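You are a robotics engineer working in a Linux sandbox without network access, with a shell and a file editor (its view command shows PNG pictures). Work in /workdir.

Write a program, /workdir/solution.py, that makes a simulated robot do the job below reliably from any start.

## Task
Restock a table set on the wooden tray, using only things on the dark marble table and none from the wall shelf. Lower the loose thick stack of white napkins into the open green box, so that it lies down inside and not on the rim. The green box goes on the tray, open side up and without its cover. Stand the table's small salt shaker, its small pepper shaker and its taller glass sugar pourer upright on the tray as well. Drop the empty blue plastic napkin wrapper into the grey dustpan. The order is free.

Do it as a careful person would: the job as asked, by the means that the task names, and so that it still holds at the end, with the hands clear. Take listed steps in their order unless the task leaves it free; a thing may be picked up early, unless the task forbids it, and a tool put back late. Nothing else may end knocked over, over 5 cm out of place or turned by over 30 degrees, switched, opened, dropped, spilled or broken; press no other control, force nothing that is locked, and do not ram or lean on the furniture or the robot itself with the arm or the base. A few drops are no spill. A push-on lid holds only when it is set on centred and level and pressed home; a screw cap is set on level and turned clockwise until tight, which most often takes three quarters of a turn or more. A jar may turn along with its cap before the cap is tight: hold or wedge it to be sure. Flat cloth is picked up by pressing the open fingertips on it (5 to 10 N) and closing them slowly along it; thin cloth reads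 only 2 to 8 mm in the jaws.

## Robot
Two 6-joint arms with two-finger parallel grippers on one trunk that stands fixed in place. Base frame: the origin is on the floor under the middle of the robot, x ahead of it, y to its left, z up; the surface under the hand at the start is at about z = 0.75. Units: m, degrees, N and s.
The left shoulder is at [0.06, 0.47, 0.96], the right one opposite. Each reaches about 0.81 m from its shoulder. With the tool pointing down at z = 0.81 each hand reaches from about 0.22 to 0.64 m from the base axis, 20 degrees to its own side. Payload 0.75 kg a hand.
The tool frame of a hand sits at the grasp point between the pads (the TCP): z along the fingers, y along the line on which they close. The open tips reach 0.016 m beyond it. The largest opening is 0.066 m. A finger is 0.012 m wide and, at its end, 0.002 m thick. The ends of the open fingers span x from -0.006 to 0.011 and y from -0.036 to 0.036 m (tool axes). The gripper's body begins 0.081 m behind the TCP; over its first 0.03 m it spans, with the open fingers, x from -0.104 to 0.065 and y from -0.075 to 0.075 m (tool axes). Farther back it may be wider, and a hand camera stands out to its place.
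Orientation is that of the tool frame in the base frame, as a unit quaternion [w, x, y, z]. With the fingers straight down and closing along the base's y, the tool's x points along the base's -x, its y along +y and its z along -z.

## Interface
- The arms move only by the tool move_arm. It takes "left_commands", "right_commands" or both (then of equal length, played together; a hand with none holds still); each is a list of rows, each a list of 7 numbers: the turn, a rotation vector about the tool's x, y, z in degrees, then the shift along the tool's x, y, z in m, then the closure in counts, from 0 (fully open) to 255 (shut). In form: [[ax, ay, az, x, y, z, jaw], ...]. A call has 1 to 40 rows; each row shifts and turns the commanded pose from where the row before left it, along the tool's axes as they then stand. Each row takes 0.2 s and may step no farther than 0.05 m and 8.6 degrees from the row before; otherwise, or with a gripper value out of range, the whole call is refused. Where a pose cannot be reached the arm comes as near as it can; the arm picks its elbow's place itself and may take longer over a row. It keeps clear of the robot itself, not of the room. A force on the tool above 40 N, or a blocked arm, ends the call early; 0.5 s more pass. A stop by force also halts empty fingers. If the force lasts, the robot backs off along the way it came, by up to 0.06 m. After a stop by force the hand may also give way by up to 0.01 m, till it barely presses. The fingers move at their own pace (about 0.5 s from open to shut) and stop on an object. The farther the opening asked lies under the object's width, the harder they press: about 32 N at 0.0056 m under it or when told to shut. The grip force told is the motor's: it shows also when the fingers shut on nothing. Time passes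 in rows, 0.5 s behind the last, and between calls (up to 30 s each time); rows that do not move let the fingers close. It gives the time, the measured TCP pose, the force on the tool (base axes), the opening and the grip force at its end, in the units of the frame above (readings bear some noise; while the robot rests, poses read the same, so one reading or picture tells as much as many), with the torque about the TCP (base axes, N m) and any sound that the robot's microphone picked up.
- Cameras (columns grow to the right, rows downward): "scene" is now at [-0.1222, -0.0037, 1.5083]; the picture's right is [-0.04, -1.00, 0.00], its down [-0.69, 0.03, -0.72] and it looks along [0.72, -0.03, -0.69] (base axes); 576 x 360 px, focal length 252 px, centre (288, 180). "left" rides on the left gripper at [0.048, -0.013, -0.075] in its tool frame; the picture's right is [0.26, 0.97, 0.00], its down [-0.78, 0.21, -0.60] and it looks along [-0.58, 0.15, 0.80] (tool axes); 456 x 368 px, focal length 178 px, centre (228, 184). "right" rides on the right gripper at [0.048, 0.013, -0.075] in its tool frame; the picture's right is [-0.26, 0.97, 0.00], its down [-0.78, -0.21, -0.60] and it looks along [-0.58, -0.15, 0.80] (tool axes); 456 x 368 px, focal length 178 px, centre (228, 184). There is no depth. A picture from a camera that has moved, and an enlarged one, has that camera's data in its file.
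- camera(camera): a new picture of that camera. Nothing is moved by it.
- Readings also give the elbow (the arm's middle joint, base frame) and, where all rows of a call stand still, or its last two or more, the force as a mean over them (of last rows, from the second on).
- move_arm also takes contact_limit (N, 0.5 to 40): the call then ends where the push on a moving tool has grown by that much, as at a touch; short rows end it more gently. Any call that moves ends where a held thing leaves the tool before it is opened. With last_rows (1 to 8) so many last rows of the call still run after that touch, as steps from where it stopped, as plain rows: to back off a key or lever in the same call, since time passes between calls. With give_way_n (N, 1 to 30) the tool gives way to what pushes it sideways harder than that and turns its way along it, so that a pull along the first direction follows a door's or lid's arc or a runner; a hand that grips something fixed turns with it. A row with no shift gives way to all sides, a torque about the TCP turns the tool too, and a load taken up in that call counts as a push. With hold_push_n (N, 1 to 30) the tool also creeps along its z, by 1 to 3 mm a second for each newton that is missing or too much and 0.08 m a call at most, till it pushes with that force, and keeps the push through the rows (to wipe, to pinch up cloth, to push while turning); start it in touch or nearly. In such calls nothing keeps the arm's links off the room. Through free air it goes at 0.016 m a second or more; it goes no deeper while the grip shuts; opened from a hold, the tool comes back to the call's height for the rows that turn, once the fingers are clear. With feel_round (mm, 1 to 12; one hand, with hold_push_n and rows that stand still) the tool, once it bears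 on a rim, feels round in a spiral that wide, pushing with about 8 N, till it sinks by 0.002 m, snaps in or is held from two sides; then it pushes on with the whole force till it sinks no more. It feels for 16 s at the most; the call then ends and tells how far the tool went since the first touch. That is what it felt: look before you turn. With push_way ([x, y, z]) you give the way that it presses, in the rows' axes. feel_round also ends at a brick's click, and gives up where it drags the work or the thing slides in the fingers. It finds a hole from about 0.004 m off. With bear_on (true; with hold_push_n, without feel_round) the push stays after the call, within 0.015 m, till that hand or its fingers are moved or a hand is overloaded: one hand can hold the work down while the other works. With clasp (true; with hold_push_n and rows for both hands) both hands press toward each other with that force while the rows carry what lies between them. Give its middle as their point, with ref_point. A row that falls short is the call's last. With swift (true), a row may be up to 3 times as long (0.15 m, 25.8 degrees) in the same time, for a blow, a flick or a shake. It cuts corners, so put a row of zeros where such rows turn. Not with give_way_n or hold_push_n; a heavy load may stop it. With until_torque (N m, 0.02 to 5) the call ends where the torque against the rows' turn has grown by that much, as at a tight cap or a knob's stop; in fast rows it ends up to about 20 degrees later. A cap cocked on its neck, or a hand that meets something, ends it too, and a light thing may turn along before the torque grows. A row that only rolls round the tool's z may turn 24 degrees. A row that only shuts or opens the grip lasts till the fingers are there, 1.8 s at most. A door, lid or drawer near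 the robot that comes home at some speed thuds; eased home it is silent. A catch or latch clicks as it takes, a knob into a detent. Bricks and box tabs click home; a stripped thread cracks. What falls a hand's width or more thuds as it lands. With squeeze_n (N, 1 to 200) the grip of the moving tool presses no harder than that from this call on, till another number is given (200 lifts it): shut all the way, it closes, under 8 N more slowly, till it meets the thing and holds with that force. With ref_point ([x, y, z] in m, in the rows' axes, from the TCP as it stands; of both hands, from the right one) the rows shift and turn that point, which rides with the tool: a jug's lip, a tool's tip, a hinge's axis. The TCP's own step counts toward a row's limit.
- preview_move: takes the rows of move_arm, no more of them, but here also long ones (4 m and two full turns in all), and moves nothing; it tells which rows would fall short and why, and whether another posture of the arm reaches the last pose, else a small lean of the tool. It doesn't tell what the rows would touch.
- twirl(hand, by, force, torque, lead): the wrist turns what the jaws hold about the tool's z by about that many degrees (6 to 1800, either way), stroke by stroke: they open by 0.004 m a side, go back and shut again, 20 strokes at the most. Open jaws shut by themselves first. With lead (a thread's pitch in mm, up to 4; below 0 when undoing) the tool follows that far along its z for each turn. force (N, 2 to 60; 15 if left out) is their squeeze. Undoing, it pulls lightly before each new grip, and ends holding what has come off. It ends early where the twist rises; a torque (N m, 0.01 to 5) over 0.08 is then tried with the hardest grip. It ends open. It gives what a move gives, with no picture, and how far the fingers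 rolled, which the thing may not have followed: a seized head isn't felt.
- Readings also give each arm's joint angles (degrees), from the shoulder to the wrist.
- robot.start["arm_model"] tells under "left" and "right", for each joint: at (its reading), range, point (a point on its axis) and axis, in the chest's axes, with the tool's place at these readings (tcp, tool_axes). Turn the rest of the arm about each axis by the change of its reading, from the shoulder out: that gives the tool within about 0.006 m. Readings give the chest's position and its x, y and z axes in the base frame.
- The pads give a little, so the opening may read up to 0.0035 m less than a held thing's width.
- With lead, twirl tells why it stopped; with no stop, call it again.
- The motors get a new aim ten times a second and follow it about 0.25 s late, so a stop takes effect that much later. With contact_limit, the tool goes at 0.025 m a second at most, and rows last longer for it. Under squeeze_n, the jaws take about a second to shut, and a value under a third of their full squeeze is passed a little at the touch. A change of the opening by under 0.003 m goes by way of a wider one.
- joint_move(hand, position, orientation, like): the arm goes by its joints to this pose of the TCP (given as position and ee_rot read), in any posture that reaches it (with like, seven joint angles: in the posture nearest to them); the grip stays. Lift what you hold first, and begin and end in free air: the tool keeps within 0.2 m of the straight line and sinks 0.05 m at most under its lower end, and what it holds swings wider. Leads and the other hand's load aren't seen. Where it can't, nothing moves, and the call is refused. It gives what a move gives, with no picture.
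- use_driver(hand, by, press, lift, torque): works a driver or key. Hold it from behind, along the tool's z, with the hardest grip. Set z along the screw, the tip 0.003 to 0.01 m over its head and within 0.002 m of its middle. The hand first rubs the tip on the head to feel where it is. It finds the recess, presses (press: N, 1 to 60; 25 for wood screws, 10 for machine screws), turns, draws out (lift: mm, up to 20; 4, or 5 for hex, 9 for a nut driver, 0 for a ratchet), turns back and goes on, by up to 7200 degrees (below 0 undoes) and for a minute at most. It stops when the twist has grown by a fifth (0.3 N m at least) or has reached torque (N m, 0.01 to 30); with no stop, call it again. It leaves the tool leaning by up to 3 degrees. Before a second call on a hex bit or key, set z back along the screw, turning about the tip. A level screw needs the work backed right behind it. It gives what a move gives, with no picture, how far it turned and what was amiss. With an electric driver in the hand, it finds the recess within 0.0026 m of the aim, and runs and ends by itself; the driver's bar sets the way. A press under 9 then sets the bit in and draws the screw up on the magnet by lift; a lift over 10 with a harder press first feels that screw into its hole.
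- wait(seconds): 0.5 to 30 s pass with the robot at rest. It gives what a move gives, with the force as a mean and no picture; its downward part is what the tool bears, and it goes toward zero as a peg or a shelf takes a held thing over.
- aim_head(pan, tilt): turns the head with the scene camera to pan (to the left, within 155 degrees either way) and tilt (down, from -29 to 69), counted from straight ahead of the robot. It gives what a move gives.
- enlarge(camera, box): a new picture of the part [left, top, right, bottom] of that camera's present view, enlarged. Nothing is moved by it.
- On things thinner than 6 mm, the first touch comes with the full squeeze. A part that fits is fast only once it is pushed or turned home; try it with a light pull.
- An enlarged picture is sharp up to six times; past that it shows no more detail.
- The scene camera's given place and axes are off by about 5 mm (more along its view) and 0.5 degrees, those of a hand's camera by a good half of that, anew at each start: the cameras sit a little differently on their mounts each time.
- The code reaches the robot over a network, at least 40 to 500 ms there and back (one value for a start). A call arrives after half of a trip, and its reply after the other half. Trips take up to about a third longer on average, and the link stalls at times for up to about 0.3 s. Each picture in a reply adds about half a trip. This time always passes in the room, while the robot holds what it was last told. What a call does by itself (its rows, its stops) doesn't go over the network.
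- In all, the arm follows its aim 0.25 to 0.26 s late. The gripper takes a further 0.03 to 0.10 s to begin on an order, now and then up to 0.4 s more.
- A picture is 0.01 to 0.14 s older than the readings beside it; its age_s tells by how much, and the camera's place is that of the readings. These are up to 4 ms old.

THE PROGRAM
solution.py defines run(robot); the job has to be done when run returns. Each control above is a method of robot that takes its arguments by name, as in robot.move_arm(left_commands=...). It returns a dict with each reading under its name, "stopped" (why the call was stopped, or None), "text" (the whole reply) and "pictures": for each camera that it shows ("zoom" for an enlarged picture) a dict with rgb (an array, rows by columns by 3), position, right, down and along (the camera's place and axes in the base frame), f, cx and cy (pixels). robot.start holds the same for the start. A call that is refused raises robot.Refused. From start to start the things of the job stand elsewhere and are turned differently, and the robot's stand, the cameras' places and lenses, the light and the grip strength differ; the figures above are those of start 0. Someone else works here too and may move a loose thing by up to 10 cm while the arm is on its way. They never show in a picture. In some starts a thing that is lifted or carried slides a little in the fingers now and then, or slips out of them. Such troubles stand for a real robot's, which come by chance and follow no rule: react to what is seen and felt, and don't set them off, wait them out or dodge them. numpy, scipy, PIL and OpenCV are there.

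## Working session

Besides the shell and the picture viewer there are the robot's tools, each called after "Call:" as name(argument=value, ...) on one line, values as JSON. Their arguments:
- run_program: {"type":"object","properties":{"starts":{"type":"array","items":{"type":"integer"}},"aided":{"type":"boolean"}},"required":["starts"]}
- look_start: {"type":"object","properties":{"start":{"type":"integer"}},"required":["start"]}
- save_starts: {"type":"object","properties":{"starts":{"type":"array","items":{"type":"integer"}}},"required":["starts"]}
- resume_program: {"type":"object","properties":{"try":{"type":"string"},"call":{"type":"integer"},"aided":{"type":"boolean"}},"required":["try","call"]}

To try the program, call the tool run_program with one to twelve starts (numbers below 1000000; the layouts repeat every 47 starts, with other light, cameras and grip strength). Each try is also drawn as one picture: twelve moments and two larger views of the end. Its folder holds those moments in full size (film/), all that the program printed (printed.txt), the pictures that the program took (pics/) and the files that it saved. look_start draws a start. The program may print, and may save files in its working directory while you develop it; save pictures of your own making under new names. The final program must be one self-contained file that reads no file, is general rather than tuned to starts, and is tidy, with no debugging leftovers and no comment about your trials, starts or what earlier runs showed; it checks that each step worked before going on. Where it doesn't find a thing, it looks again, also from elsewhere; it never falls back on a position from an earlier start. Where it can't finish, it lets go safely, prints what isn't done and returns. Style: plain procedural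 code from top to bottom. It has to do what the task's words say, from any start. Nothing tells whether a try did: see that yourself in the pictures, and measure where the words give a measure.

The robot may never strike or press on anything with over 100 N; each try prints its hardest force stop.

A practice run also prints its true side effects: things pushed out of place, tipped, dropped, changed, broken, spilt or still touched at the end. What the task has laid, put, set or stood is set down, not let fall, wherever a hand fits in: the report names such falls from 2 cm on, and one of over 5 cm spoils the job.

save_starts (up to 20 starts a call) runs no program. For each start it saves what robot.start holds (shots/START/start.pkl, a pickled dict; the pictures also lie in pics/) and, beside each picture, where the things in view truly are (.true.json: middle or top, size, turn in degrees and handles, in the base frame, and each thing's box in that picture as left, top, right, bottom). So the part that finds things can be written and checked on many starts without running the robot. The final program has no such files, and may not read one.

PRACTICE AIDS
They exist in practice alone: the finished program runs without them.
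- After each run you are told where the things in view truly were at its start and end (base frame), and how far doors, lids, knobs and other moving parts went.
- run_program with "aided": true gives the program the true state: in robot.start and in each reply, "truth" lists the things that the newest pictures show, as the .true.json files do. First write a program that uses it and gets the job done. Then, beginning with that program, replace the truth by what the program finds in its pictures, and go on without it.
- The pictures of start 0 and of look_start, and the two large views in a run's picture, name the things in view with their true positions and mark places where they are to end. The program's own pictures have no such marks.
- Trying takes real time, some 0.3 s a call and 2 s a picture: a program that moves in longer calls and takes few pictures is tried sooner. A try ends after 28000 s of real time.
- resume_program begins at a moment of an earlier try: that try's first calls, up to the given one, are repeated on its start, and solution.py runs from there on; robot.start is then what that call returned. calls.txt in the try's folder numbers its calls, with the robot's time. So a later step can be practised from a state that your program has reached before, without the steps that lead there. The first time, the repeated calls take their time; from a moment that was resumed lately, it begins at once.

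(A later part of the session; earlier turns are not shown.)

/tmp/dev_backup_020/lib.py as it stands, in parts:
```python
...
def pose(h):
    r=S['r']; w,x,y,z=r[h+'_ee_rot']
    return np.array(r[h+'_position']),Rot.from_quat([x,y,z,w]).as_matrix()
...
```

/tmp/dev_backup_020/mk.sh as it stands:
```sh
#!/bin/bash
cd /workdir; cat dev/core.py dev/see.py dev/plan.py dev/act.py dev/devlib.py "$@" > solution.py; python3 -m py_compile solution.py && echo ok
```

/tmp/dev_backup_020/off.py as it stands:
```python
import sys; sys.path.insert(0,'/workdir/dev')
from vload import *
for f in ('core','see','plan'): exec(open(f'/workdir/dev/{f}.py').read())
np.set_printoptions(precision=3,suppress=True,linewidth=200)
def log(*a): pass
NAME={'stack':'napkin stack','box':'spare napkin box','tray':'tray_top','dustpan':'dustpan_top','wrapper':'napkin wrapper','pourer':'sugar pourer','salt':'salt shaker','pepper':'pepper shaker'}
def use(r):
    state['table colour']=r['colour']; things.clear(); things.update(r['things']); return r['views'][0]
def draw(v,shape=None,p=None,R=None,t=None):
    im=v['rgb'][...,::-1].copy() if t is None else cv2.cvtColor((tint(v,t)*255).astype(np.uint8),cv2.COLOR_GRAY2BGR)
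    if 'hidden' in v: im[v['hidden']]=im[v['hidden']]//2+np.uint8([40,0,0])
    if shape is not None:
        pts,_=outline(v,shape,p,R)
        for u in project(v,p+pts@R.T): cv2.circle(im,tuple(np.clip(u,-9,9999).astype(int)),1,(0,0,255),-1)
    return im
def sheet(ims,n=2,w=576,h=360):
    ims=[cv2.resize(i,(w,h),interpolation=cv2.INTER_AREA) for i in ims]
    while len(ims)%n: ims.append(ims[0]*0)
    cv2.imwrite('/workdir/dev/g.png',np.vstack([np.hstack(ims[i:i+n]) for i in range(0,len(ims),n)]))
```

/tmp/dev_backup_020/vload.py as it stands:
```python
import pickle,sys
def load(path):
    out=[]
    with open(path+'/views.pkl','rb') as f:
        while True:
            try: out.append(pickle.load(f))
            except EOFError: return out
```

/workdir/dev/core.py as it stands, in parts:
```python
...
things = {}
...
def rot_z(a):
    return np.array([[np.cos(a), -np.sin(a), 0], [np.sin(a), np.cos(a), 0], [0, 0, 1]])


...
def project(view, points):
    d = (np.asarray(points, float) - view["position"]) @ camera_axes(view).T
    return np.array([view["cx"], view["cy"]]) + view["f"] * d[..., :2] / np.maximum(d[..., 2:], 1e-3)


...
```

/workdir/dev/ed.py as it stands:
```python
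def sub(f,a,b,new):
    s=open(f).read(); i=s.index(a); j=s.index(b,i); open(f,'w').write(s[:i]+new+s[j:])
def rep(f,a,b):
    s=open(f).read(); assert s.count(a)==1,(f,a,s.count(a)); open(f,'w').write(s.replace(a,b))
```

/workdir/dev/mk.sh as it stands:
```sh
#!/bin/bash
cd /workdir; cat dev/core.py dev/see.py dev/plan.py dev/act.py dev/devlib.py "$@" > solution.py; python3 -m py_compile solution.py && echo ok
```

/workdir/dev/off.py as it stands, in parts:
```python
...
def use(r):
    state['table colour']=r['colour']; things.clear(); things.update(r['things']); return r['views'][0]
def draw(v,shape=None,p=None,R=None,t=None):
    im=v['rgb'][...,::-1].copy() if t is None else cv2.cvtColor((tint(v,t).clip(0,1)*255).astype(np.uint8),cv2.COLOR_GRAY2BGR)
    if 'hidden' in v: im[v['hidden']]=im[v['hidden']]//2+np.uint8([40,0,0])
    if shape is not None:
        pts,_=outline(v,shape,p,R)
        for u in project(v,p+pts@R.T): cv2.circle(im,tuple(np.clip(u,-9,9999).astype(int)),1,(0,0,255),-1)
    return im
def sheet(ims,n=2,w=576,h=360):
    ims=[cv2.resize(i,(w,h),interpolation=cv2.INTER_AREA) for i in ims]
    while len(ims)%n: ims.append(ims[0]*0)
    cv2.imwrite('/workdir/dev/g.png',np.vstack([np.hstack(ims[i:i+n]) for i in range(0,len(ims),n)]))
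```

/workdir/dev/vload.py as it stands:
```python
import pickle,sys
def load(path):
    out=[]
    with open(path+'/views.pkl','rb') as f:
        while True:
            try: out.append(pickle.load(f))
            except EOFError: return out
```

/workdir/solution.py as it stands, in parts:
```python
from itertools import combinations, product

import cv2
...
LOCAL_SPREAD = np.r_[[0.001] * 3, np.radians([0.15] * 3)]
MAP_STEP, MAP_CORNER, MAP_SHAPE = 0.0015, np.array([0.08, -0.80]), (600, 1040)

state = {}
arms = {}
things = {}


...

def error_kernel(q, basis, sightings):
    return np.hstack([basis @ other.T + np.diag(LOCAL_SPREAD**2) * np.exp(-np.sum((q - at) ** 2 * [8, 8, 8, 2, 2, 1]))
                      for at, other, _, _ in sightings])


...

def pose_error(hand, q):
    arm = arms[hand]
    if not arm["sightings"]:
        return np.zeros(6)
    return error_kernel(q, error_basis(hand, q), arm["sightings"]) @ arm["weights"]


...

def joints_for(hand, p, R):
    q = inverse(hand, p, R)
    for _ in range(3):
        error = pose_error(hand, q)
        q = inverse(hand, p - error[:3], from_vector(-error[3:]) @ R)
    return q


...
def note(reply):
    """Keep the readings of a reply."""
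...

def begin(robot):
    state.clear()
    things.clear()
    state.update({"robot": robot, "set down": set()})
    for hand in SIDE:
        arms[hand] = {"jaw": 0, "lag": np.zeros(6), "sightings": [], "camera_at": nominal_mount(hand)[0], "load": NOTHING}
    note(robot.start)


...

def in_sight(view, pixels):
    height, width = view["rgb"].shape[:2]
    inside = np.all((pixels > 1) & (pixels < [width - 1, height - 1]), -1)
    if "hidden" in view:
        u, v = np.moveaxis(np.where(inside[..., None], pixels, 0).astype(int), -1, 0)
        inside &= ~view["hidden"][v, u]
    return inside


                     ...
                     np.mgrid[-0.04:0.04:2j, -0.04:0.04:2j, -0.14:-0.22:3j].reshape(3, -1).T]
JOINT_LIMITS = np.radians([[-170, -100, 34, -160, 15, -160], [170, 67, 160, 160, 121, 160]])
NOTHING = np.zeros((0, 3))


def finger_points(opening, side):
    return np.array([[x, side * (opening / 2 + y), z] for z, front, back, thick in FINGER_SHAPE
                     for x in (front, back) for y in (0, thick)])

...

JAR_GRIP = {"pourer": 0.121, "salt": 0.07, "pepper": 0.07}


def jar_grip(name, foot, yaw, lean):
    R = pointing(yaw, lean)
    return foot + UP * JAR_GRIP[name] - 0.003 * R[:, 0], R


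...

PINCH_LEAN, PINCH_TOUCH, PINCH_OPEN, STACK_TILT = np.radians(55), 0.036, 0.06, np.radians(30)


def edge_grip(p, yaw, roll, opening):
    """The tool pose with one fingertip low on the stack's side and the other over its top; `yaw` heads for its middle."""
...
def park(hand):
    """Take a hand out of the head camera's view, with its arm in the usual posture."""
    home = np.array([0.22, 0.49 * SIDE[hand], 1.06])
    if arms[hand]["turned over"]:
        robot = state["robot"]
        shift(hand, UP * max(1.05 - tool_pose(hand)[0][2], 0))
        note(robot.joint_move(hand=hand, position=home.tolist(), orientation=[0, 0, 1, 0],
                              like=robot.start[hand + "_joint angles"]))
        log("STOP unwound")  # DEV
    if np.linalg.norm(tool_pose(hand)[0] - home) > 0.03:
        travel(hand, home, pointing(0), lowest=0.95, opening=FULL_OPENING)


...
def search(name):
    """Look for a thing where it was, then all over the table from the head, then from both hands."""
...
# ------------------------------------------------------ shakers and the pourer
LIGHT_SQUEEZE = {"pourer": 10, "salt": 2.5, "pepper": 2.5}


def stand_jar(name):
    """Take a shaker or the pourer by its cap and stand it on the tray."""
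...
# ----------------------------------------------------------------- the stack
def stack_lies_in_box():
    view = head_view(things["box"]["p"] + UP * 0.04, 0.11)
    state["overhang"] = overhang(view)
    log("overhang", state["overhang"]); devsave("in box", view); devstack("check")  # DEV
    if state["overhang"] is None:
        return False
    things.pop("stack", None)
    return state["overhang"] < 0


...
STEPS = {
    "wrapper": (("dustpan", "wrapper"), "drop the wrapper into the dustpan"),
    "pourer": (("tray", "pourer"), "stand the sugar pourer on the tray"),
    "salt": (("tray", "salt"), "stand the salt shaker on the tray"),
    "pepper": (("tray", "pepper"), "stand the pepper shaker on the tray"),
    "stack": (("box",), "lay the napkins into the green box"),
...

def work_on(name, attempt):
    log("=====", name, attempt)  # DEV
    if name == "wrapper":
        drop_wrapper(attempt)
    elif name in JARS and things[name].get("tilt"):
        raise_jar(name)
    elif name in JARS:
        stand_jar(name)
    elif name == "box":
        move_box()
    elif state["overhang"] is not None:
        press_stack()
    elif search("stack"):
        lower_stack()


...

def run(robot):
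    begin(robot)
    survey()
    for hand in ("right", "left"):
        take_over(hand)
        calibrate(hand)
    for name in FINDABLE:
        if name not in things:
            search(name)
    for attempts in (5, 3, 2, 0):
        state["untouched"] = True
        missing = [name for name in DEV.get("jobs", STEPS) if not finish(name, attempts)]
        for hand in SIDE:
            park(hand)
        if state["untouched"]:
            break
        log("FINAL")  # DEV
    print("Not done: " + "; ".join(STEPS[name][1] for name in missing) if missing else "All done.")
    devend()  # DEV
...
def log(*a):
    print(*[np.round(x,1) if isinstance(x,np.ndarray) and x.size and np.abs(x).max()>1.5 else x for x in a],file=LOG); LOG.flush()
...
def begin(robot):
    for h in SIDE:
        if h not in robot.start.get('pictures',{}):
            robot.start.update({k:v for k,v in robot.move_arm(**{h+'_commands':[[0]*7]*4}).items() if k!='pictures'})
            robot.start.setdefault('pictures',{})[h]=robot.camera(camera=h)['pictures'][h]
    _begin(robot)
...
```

Call:
run_program(starts=[16,17,18,20,4,9], aided=true)

```text
start 16: the program ran to its end; ended at 529 s after 300 calls; force stops 0; side effects: none; picture: runs/033_start16/film.png
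truly, at the start (base frame, m): napkin stack middle [0.32, 0.23, 0.767]; spare napkin box top [0.248, -0.02, 0.753], turned -88.0 degrees; spare napkin box middle [0.248, -0.02, 0.78], turned -88.0 degrees; tray top [0.506, -0.053, 0.759], turned 5.0 degrees; salt shaker middle [0.229, -0.182, 0.794], turned 65.0 degrees; pepper shaker middle [0.221, -0.268, 0.794], turned 112.0 degrees; sugar pourer middle [0.215, -0.357, 0.817], turned 66.0 degrees; napkin wrapper middle [0.483, 0.471, 0.763]; dustpan top [0.55, 0.24, 0.755], turned 0.0 degrees; standing paper napkin middle [0.549, -0.44, 0.84], its own corners [[0.548, -0.408, 0.79], [0.553, -0.472, 0.79], [0.555, -0.482, 0.888], [0.542, -0.398, 0.888]], 8% lying open; full napkin box middle [0.55, -0.44, 0.785], turned -82.0 degrees; boxed napkin stack middle [0.55, -0.44, 0.772]; full napkin box base middle [0.55, -0.44, 0.757], turned -82.0 degrees; dustpan middle [0.512, 0.24, 0.782], turned 0.0 degrees; wooden tray middle [0.506, -0.053, 0.781], turned 5.0 degrees; open paper napkin middle [0.54, -0.68, 0.751], its own corners [[0.443, -0.568, 0.75], [0.428, -0.777, 0.75], [0.637, -0.792, 0.75], [0.652, -0.583, 0.75]], 100% lying open
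truly, at the end (base frame, m): napkin stack middle [0.32, 0.23, 0.767]; spare napkin box top [0.248, -0.02, 0.753], turned -88.0 degrees; spare napkin box middle [0.248, -0.02, 0.78], turned -88.0 degrees; tray top [0.506, -0.053, 0.759], turned 5.0 degrees; salt shaker middle [0.4, -0.125, 0.803], turned -29.0 degrees; pepper shaker middle [0.497, -0.116, 0.803], turned 131.0 degrees; sugar pourer middle [0.565, -0.091, 0.826], turned 153.0 degrees; napkin wrapper middle [0.483, 0.471, 0.763]; dustpan top [0.55, 0.24, 0.755], turned 0.0 degrees; standing paper napkin middle [0.549, -0.44, 0.84], its own corners [[0.548, -0.408, 0.79], [0.553, -0.472, 0.79], [0.555, -0.482, 0.888], [0.542, -0.398, 0.888]], 8% lying open; full napkin box middle [0.55, -0.44, 0.785], turned -82.0 degrees
All done.

start 17: the program ran to its end; ended at 574 s after 321 calls; force stops 0; side effects: none; picture: runs/033_start17/film.png
truly, at the start (base frame, m): napkin stack middle [0.32, 0.28, 0.767]; spare napkin box top [0.282, 0.133, 0.753], turned 126.0 degrees; spare napkin box middle [0.282, 0.133, 0.78], turned 126.0 degrees; tray top [0.51, -0.04, 0.759], turned -90.0 degrees; salt shaker middle [0.273, -0.004, 0.794], turned -64.0 degrees; pepper shaker middle [0.275, -0.184, 0.794], turned 69.0 degrees; sugar pourer middle [0.373, -0.361, 0.817], turned 146.0 degrees; napkin wrapper middle [0.483, 0.521, 0.763]; dustpan top [0.585, 0.287, 0.755], turned 1.0 degrees; wooden tray middle [0.51, -0.04, 0.781], turned -90.0 degrees; standing paper napkin middle [0.549, -0.39, 0.84], its own corners [[0.548, -0.358, 0.79], [0.553, -0.422, 0.79], [0.555, -0.432, 0.888], [0.542, -0.348, 0.888]], 8% lying open
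truly, at the end (base frame, m): napkin stack middle [0.32, 0.28, 0.767]; spare napkin box top [0.282, 0.133, 0.753], turned 126.0 degrees; spare napkin box middle [0.282, 0.133, 0.78], turned 126.0 degrees; tray top [0.51, -0.04, 0.759], turned -90.0 degrees; salt shaker middle [0.491, -0.15, 0.803], turned -107.0 degrees; pepper shaker middle [0.448, -0.077, 0.803], turned 75.0 degrees; sugar pourer middle [0.576, -0.095, 0.826], turned -129.0 degrees; napkin wrapper middle [0.483, 0.521, 0.763]; dustpan top [0.585, 0.287, 0.755], turned 1.0 degrees; standing paper napkin middle [0.549, -0.39, 0.84], its own corners [[0.548, -0.358, 0.79], [0.553, -0.422, 0.79], [0.555, -0.432, 0.888], [0.542, -0.348, 0.888]], 8% lying open; full napkin box middle [0.55, -0.39, 0.785], turned -82.0 degrees
All done.

start 18: the program ran to its end; ended at 582 s after 329 calls; force stops 0; side effects: none; picture: runs/033_start18/film.png
truly, at the start (base frame, m): napkin stack middle [0.42, 0.23, 0.767]; spare napkin box top [0.322, -0.087, 0.753], turned -10.0 degrees; spare napkin box middle [0.322, -0.087, 0.78], turned -10.0 degrees; tray top [0.638, -0.133, 0.759], turned -98.0 degrees; salt shaker middle [0.345, -0.22, 0.794], turned 86.0 degrees; pepper shaker middle [0.403, -0.29, 0.794], turned 171.0 degrees; sugar pourer middle [0.326, -0.333, 0.817], turned 84.0 degrees; napkin wrapper middle [0.583, 0.471, 0.763]; dustpan top [0.65, 0.24, 0.755], turned 0.0 degrees; dustpan middle [0.612, 0.24, 0.782], turned 0.0 degrees; wooden tray middle [0.638, -0.133, 0.781], turned -98.0 degrees
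truly, at the end (base frame, m): napkin stack middle [0.42, 0.23, 0.767]; spare napkin box top [0.316, -0.085, 0.753], turned -13.0 degrees; spare napkin box middle [0.316, -0.085, 0.78], turned -13.0 degrees; tray top [0.638, -0.133, 0.759], turned -98.0 degrees; salt shaker middle [0.568, -0.182, 0.803], turned -135.0 degrees; pepper shaker middle [0.621, -0.247, 0.803], turned -108.0 degrees; sugar pourer middle [0.694, -0.202, 0.826], turned 1.0 degrees; napkin wrapper middle [0.583, 0.471, 0.763]; dustpan top [0.65, 0.24, 0.755], turned 0.0 degrees
All done.

start 20: the program ran to its end; ended at 443 s after 273 calls; force stops 0; side effects: none; picture: runs/033_start20/film.png
truly, at the start (base frame, m): napkin stack middle [0.42, 0.23, 0.767]; spare napkin box top [0.348, -0.016, 0.753], turned 70.0 degrees; spare napkin box middle [0.348, -0.016, 0.78], turned 70.0 degrees; tray top [0.61, -0.09, 0.759], turned -90.0 degrees; salt shaker middle [0.293, -0.182, 0.794], turned -3.0 degrees; pepper shaker middle [0.438, -0.141, 0.794], turned 14.0 degrees; sugar pourer middle [0.302, -0.317, 0.817], turned -148.0 degrees; napkin wrapper middle [0.583, 0.471, 0.763]; dustpan top [0.65, 0.24, 0.755], turned 0.0 degrees; dustpan middle [0.612, 0.24, 0.782], turned 0.0 degrees; wooden tray middle [0.61, -0.09, 0.781], turned -90.0 degrees
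truly, at the end (base frame, m): napkin stack middle [0.42, 0.23, 0.767]; spare napkin box top [0.348, -0.016, 0.753], turned 70.0 degrees; spare napkin box middle [0.348, -0.016, 0.78], turned 70.0 degrees; tray top [0.611, -0.09, 0.759], turned -90.0 degrees; salt shaker middle [0.613, -0.166, 0.803], turned -8.0 degrees; pepper shaker middle [0.549, -0.205, 0.803], turned 93.0 degrees; sugar pourer middle [0.674, -0.205, 0.826], turned 119.0 degrees; napkin wrapper middle [0.583, 0.471, 0.763]; dustpan top [0.65, 0.24, 0.755], turned 0.0 degrees
All done.

start 4: the program ran to its end; ended at 284 s after 174 calls; force stops 0; side effects: none; picture: runs/033_start4/film.png
truly, at the start (base frame, m): napkin stack middle [0.42, 0.23, 0.767]; spare napkin box top [0.319, 0.069, 0.753], turned 117.0 degrees; spare napkin box middle [0.319, 0.069, 0.78], turned 117.0 degrees; tray top [0.612, -0.156, 0.759], turned 94.0 degrees; salt shaker middle [0.273, -0.155, 0.794], turned 58.0 degrees; pepper shaker middle [0.331, -0.26, 0.794], turned 9.0 degrees; sugar pourer middle [0.369, -0.347, 0.817], turned -110.0 degrees; napkin wrapper middle [0.583, 0.471, 0.763]; dustpan top [0.65, 0.24, 0.755], turned 0.0 degrees; dustpan middle [0.612, 0.24, 0.782], turned 0.0 degrees
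truly, at the end (base frame, m): napkin stack middle [0.42, 0.23, 0.767]; spare napkin box top [0.319, 0.069, 0.753], turned 117.0 degrees; spare napkin box middle [0.319, 0.069, 0.78], turned 117.0 degrees; tray top [0.612, -0.156, 0.759], turned 94.0 degrees; salt shaker middle [0.667, -0.266, 0.803], turned 95.0 degrees; pepper shaker middle [0.559, -0.275, 0.803], turned 53.0 degrees; sugar pourer middle [0.641, -0.195, 0.826], turned -88.0 degrees; napkin wrapper middle [0.583, 0.471, 0.763]; dustpan top [0.65, 0.24, 0.755], turned 0.0 degrees
All done.

start 9: the program ran to its end; ended at 545 s after 265 calls; force stops 0; side effects: none; picture: runs/033_start9/film.png
truly, at the start (base frame, m): napkin stack middle [0.42, 0.23, 0.767]; spare napkin box top [0.328, 0.048, 0.753], turned 122.0 degrees; spare napkin box middle [0.328, 0.048, 0.78], turned 122.0 degrees; tray top [0.61, -0.09, 0.759], turned -90.0 degrees; salt shaker middle [0.361, -0.134, 0.794], turned -19.0 degrees; pepper shaker middle [0.31, -0.214, 0.794], turned 40.0 degrees; sugar pourer middle [0.397, -0.409, 0.817], turned 13.0 degrees; napkin wrapper middle [0.583, 0.471, 0.763]; dustpan top [0.65, 0.24, 0.755], turned 0.0 degrees; wooden tray middle [0.61, -0.09, 0.781], turned -90.0 degrees; standing paper napkin middle [0.649, -0.44, 0.84], its own corners [[0.648, -0.408, 0.79], [0.653, -0.472, 0.79], [0.655, -0.482, 0.888], [0.642, -0.398, 0.888]], 8% lying open; full napkin box middle [0.65, -0.44, 0.785], turned -82.0 degrees; dustpan middle [0.612, 0.24, 0.782], turned 0.0 degrees
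truly, at the end (base frame, m): napkin stack middle [0.42, 0.23, 0.767]; spare napkin box top [0.328, 0.048, 0.753], turned 122.0 degrees; spare napkin box middle [0.328, 0.048, 0.78], turned 122.0 degrees; tray top [0.61, -0.09, 0.759], turned -90.0 degrees; salt shaker middle [0.612, -0.167, 0.803], turned -74.0 degrees; pepper shaker middle [0.55, -0.204, 0.803], turned -178.0 degrees; sugar pourer middle [0.674, -0.202, 0.826], turned -42.0 degrees; napkin wrapper middle [0.583, 0.471, 0.763]; dustpan top [0.65, 0.24, 0.755], turned 0.0 degrees
All done.
```

```bash
cd /workdir; cat > /tmp/v.py <<'E'
exec(open('/workdir/dev/off.py').read())
import glob
rows=[]
for d in sorted(glob.glob('runs/02[5-9]_*')+glob.glob('runs/032_*')):
    try: R=load(d)
    except: continue
    r=R[-1]
    if r['tag']!='end' or 'napkin wrapper' not in r['truth']: continue
    t=r['truth']; pan=t['dustpan_top']; w=t['napkin wrapper']
    o=(np.array(w['centre'])-pan['top'])@rot_z(np.radians(pan['yaw']))
    if np.abs(o).max()>.15: continue
    est=(r['things']['wrapper']['p']-r['things']['dustpan']['p'])@rot_z(r['things']['dustpan']['yaw'])
    rows.append((d,o,est,r))
O=np.array([r[1] for r in rows])*1000; print(len(O),O.mean(0),O.std(0),O.min(0),O.max(0))
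rows.sort(key=lambda r:-r[1][0])
ims=[]
for d,o,est,r in rows[:4]+rows[-2:]:
    print(d,(o*1000).round(),(est*1000).round())
    v=use(r); c=project(v,things['dustpan']['p']).astype(int); s=int(v['f']*.2/np.linalg.norm(things['dustpan']['p']-v['position']))
    ims.append(draw(v)[max(c[1]-s*2//3,0):c[1]+s*2//3,max(c[0]-s,0):c[0]+s])
sheet(ims,3,480,320)
E
python3 /tmp/v.py
```

```text
25 [ 9.94  -4.954 13.08 ] [7.623 8.855 2.244] [ -4.784 -30.     10.   ] [30.    10.723 19.   ]
runs/032_start55 [ 30. -22.  11.] [ 38. -22.   0.]
runs/029_start18 [ 23. -20.  11.] [ 34. -20.   0.]
runs/029_start27 [18. -9. 14.] [ 33. -11.  -0.]
runs/029_start28 [16. -1. 12.] [22. -4. -0.]
runs/028_start15 [-2.  5. 11.] [-5.  5. -0.]
runs/032_start72 [-5.  4. 11.] [-3.  6.  0.]
```

View /workdir/dev/g.png

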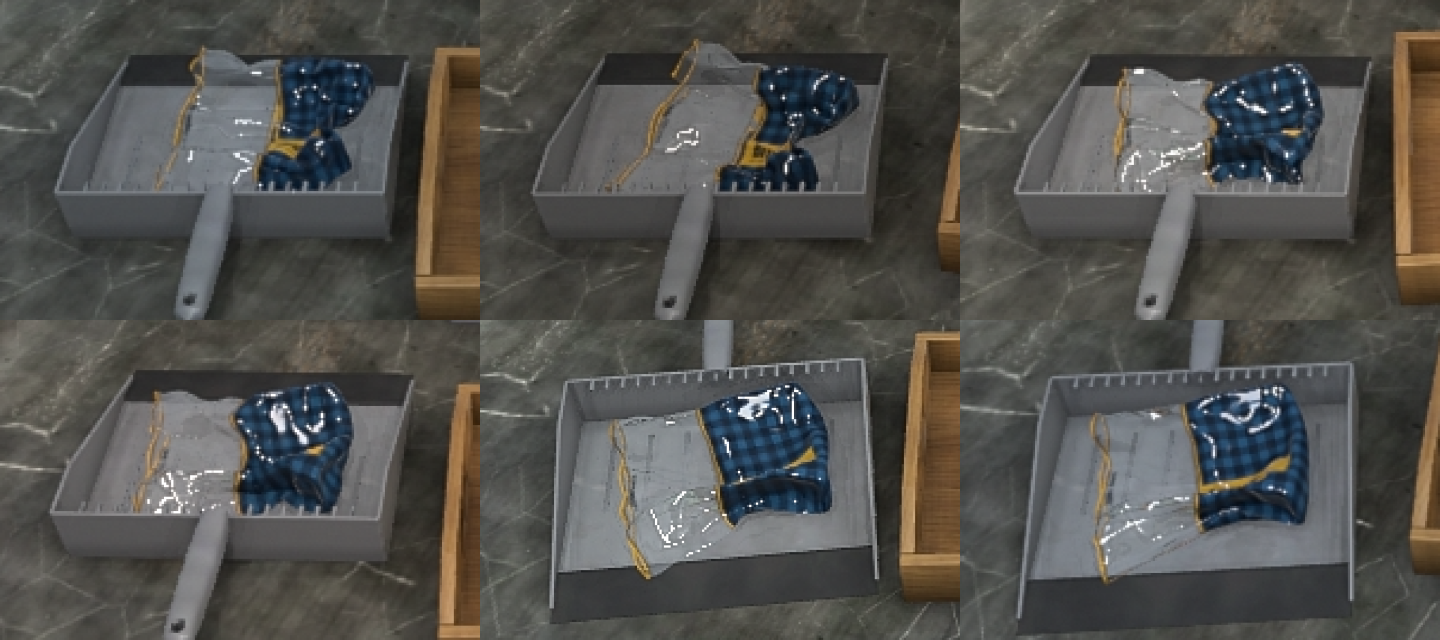

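```bash
cd /workdir; mkdir -p dev/bak; cp dev/{core,see,plan,act}.py dev/bak/; python3 - <<'E'
import sys; sys.path.insert(0,'dev')
from ed import *
c,s,p,a=['dev/%s.py'%n for n in ('core','see','plan','act')]
rep(c,'from itertools import combinations, product\n','''"""Restock the table set: wrapper into the dustpan, napkins into the green box, box and jars on to the tray.

The head camera finds the things and maps the marble's pattern. Matching that pattern in the hands' cameras tells
where the hands truly are. Each step is looked at afterwards and, where it has not worked, is done again."""
from contextlib import suppress
from itertools import combinations, product
''')
rep(c,'MAP_STEP, MAP_CORNER, MAP_SHAPE = 0.0015, np.array([0.08, -0.80]), (600, 1040)\n','MAP_STEP, MAP_CORNER, MAP_SHAPE = 0.0015, np.array([0.08, -0.80]), (600, 1040)\nNOTHING = np.zeros((0, 3))\n')
rep(p,'NOTHING = np.zeros((0, 3))\n','')
rep(c,'''state = {}
arms = {}
things = {}
''','''state = {}  # the robot, the table's map and how far the job has got
arms = {}  # for each hand: its readings, its error model and the points of what it holds
things = {}  # for each thing that has been seen: the middle of its foot ("p"), its turn ("yaw") and a jar's "tilt"
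''')
rep(c,'def begin(robot):\n','def begin(robot):\n    """Start with nothing known but the robot\'s first readings."""\n')
rep(c,'def pose_error(hand, q):\n','def pose_error(hand, q):\n    """The shift and turn from the read to the true tool pose in a posture."""\n')
rep(c,'def joints_for(hand, p, R):\n','def joints_for(hand, p, R):\n    """The joint readings at which the tool truly has a pose."""\n')
rep(c,'def error_kernel(q, basis, sightings):\n','def error_kernel(q, basis, sightings):\n    """The covariance between the tool\'s error in a posture and its errors in the measured ones."""\n')
rep(c,'def in_sight(' ,'def in_sight(') if 0 else None
rep(s,'def in_sight(view, pixels):\n','def in_sight(view, pixels):\n    """Which pixels lie in a picture and are not marked as hidden."""\n')
rep(p,'''JAR_GRIP = {"pourer": 0.121, "salt": 0.07, "pepper": 0.07}


def jar_grip(name, foot, yaw, lean):
''','''def jar_grip(name, foot, yaw, lean):
    """The tool pose that holds an upright jar by its cap."""
''')
rep(p,'''PINCH_LEAN, PINCH_TOUCH, PINCH_OPEN, STACK_TILT = np.radians(55), 0.036, 0.06, np.radians(30)


''','')
rep(p,'''[170, 67, 160, 160, 121, 160]])
''','''[170, 67, 160, 160, 121, 160]])
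# The height at which a jar is gripped, and the squeeze under which it can still turn between the pads.
JAR_GRIP = {"pourer": 0.121, "salt": 0.07, "pepper": 0.07}
LIGHT_SQUEEZE = {"pourer": 10, "salt": 2.5, "pepper": 2.5}
# The hand's lean and its openings for pinching the stack, and the stack's tilt as it goes into the box.
PINCH_LEAN, PINCH_TOUCH, PINCH_OPEN, STACK_TILT = np.radians(55), 0.036, 0.06, np.radians(30)
''')
rep(a,'''LIGHT_SQUEEZE = {"pourer": 10, "salt": 2.5, "pepper": 2.5}


''','')
rep(a,'''        note(robot.joint_move(hand=hand, position=home.tolist(), orientation=[0, 0, 1, 0],
                              like=robot.start[hand + "_joint angles"]))
''','''        with suppress(robot.Refused):
            note(robot.joint_move(hand=hand, position=home.tolist(), orientation=[0, 0, 1, 0],
                                  like=robot.start[hand + "_joint angles"]))
''')
rep(a,'''def stack_lies_in_box():
''','''def stack_lies_in_box():
    """Look into the box. Says whether the napkins lie down inside it."""
''')
rep(a,'def work_on(name, attempt):\n','def work_on(name, attempt):\n    """Take the next step that a thing needs."""\n')
rep(a,'def run(robot):\n','def run(robot):\n    """Look round, then go through the steps till a whole pass finds nothing more to do."""\n')
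E
cat > dev/final.py <<'E'
import re
src=''.join(open(f'/workdir/dev/{n}.py').read() for n in ('core','see','plan','act'))
src=''.join(l for l in src.splitlines(True) if not l.rstrip().endswith('# DEV'))
src=re.sub(r'devnote\((state\["robot"\]\.\w+\(.*\))\)\["pictures"\]',r'\1["pictures"]',src)
src=src.replace('DEV.get("jobs", STEPS)','STEPS')
assert not re.search(r'\bdev\w*|DEV|\blog\(',src.replace('np.log(','')),re.findall(r'.*(?:\bdev\w*|DEV).*',src)
open('/workdir/solution.py','w').write(src)
import ast
tree=ast.parse(src)
names=[n.name for n in tree.body if isinstance(n,ast.FunctionDef)]+[t.id for n in tree.body if isinstance(n,ast.Assign) for x in n.targets for t in ast.walk(x) if isinstance(t,ast.Name)]
print('unused',[n for n in names if len(re.findall(r'\b'+n+r'\b',src))<2],'lines',src.count('\n'),'longest',max(map(len,src.splitlines())))
E
python3 dev/final.py; python3 -m pyflakes solution.py 2>&1 | head; awk 'length>120{print FILENAME": "FNR": "length}' solution.py | wc -l
```

```text
unused [] lines 1558 longest 133
python3.13: No module named pyflakes
25
```

```bash
cd /workdir; awk 'length>120{print FNR": "$0}' solution.py; bash dev/mk.sh
```

```text
118:     on_map = np.block([[np.eye(3), np.cross(np.eye(3), lever * UP).T + np.outer(np.cross(UP, lever), UP), np.diag(lever)],
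325:     tiles = [[enlarged([left + i * w, top + j * h, left + (i + 1) * w, top + (j + 1) * h]) for i in range(3)] for j in range(2)]
484:         arms[hand] = {"jaw": 0, "lag": np.zeros(6), "sightings": [], "camera_at": nominal_mount(hand)[0], "load": NOTHING}
530:         view["colours"] = np.moveaxis((smooth + 4) / (view.get("table", state["table colour"]) + 4), -1, 0).astype(np.float32)
616:     return {"p": cast(view, project(view, at), p[2]), "yaw": wrap(yaw_of(R), period), "score": score, "lift": at[2] - p[2]}
623:     fits = [fit_block(view, name, floor_under(p) if name == "box" else p, yaw) for yaw in np.arange(0, period - 0.01, np.pi / 6)]
638:         if 0.15 < len(patch) * MAP_STEP**2 / area < 2.6 and (not last or np.linalg.norm(patch.mean(0) - last["p"]) < 0.2):
698:     """How well a jar over each of some places, tipped so far toward `yaw`, explains a picture: about 0.7 if it is there."""
708:         + [(rings[k], np.pi + 1.15 * a) for k, count in ((0, 6), (1, 12)) for a in np.linspace(near[0], near[-1], count)]
738:     places = grid(np.maximum(last - reach, [0.16, -0.7, 0]), np.minimum(last + reach, [0.8, 0.4, 0]), 0.006 if tilt else 0.004)
747:     scores = np.array([np.concatenate([jar_score(view, name, part, yaw, tilt, 3 if tilt else 2) for part in parts]) for yaw in yaws])
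751:         scores[np.ix_(np.abs(wrap(np.subtract(yaws, yaws[i]))) < 0.5, np.linalg.norm(places - places[k], axis=1) < 0.015)] = -1
754:             close = jar_score(view, name, fine, yaw, tilt, 1) - 0.06 * ramp(np.linalg.norm(fine - last, axis=1), 0.012, 0.02)
874:             path = line(hand, start, above[0], step) + [above[0]] + across + [above[1]] + line(hand, above[1], (p, R), step)
995:     """Tool poses that lift a fallen jar's cap, straight up at first and then over its foot, as it turns in the fingers."""
1016:     """The tool pose with one fingertip low on the stack's side and the other over its top; `yaw` heads for its middle."""
1023:     """The stack's pose, dipping toward `yaw`, with its low end so far from the box's wall and so high over the table."""
1033:         return min((cost("left", *pose(a), opening, skip, 0.075) + wrap(a + np.pi / 2) ** 2, a) for a in quarter_turns(yaw))
1039:         pick, pick_yaw = best_heading(stack["yaw"], lambda a: edge_grip(stack["p"] - heading(a) * 0.015, a, roll, PINCH_OPEN),
1053:                              clearance(fingers + length * heading(a), ("stack",))), a) for a in np.arange(16) * np.pi / 8)
1176:         state["head error"] = fit_block(from_head(view), "tray", tray["p"], tray["yaw"], (0.1, 0.1, 0.02, 0, 0, 1), 0.015)["lift"]
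1231:     """Take a held thing to the tool pose `goal()` over its holder, following that if it is moved. Says if it got there."""
1314:         tilts = [from_vector(np.cross(heading(bearing(hand, p)), UP) * lean) @ R for lean in np.radians(np.arange(0, 41, 4))]
1341:     put_on_tray(hand, name, (foot * [1, 0, 1], axes), spot, end_yaw - things["tray"]["yaw"], min(width + 0.02, FULL_OPENING))
1481:     if move(hand, *wall_grip(things["box"]["p"], yaw, side, lean), step=0.008, within=0.002) or not grip(hand, 0.0006, 0.008):
ok
```

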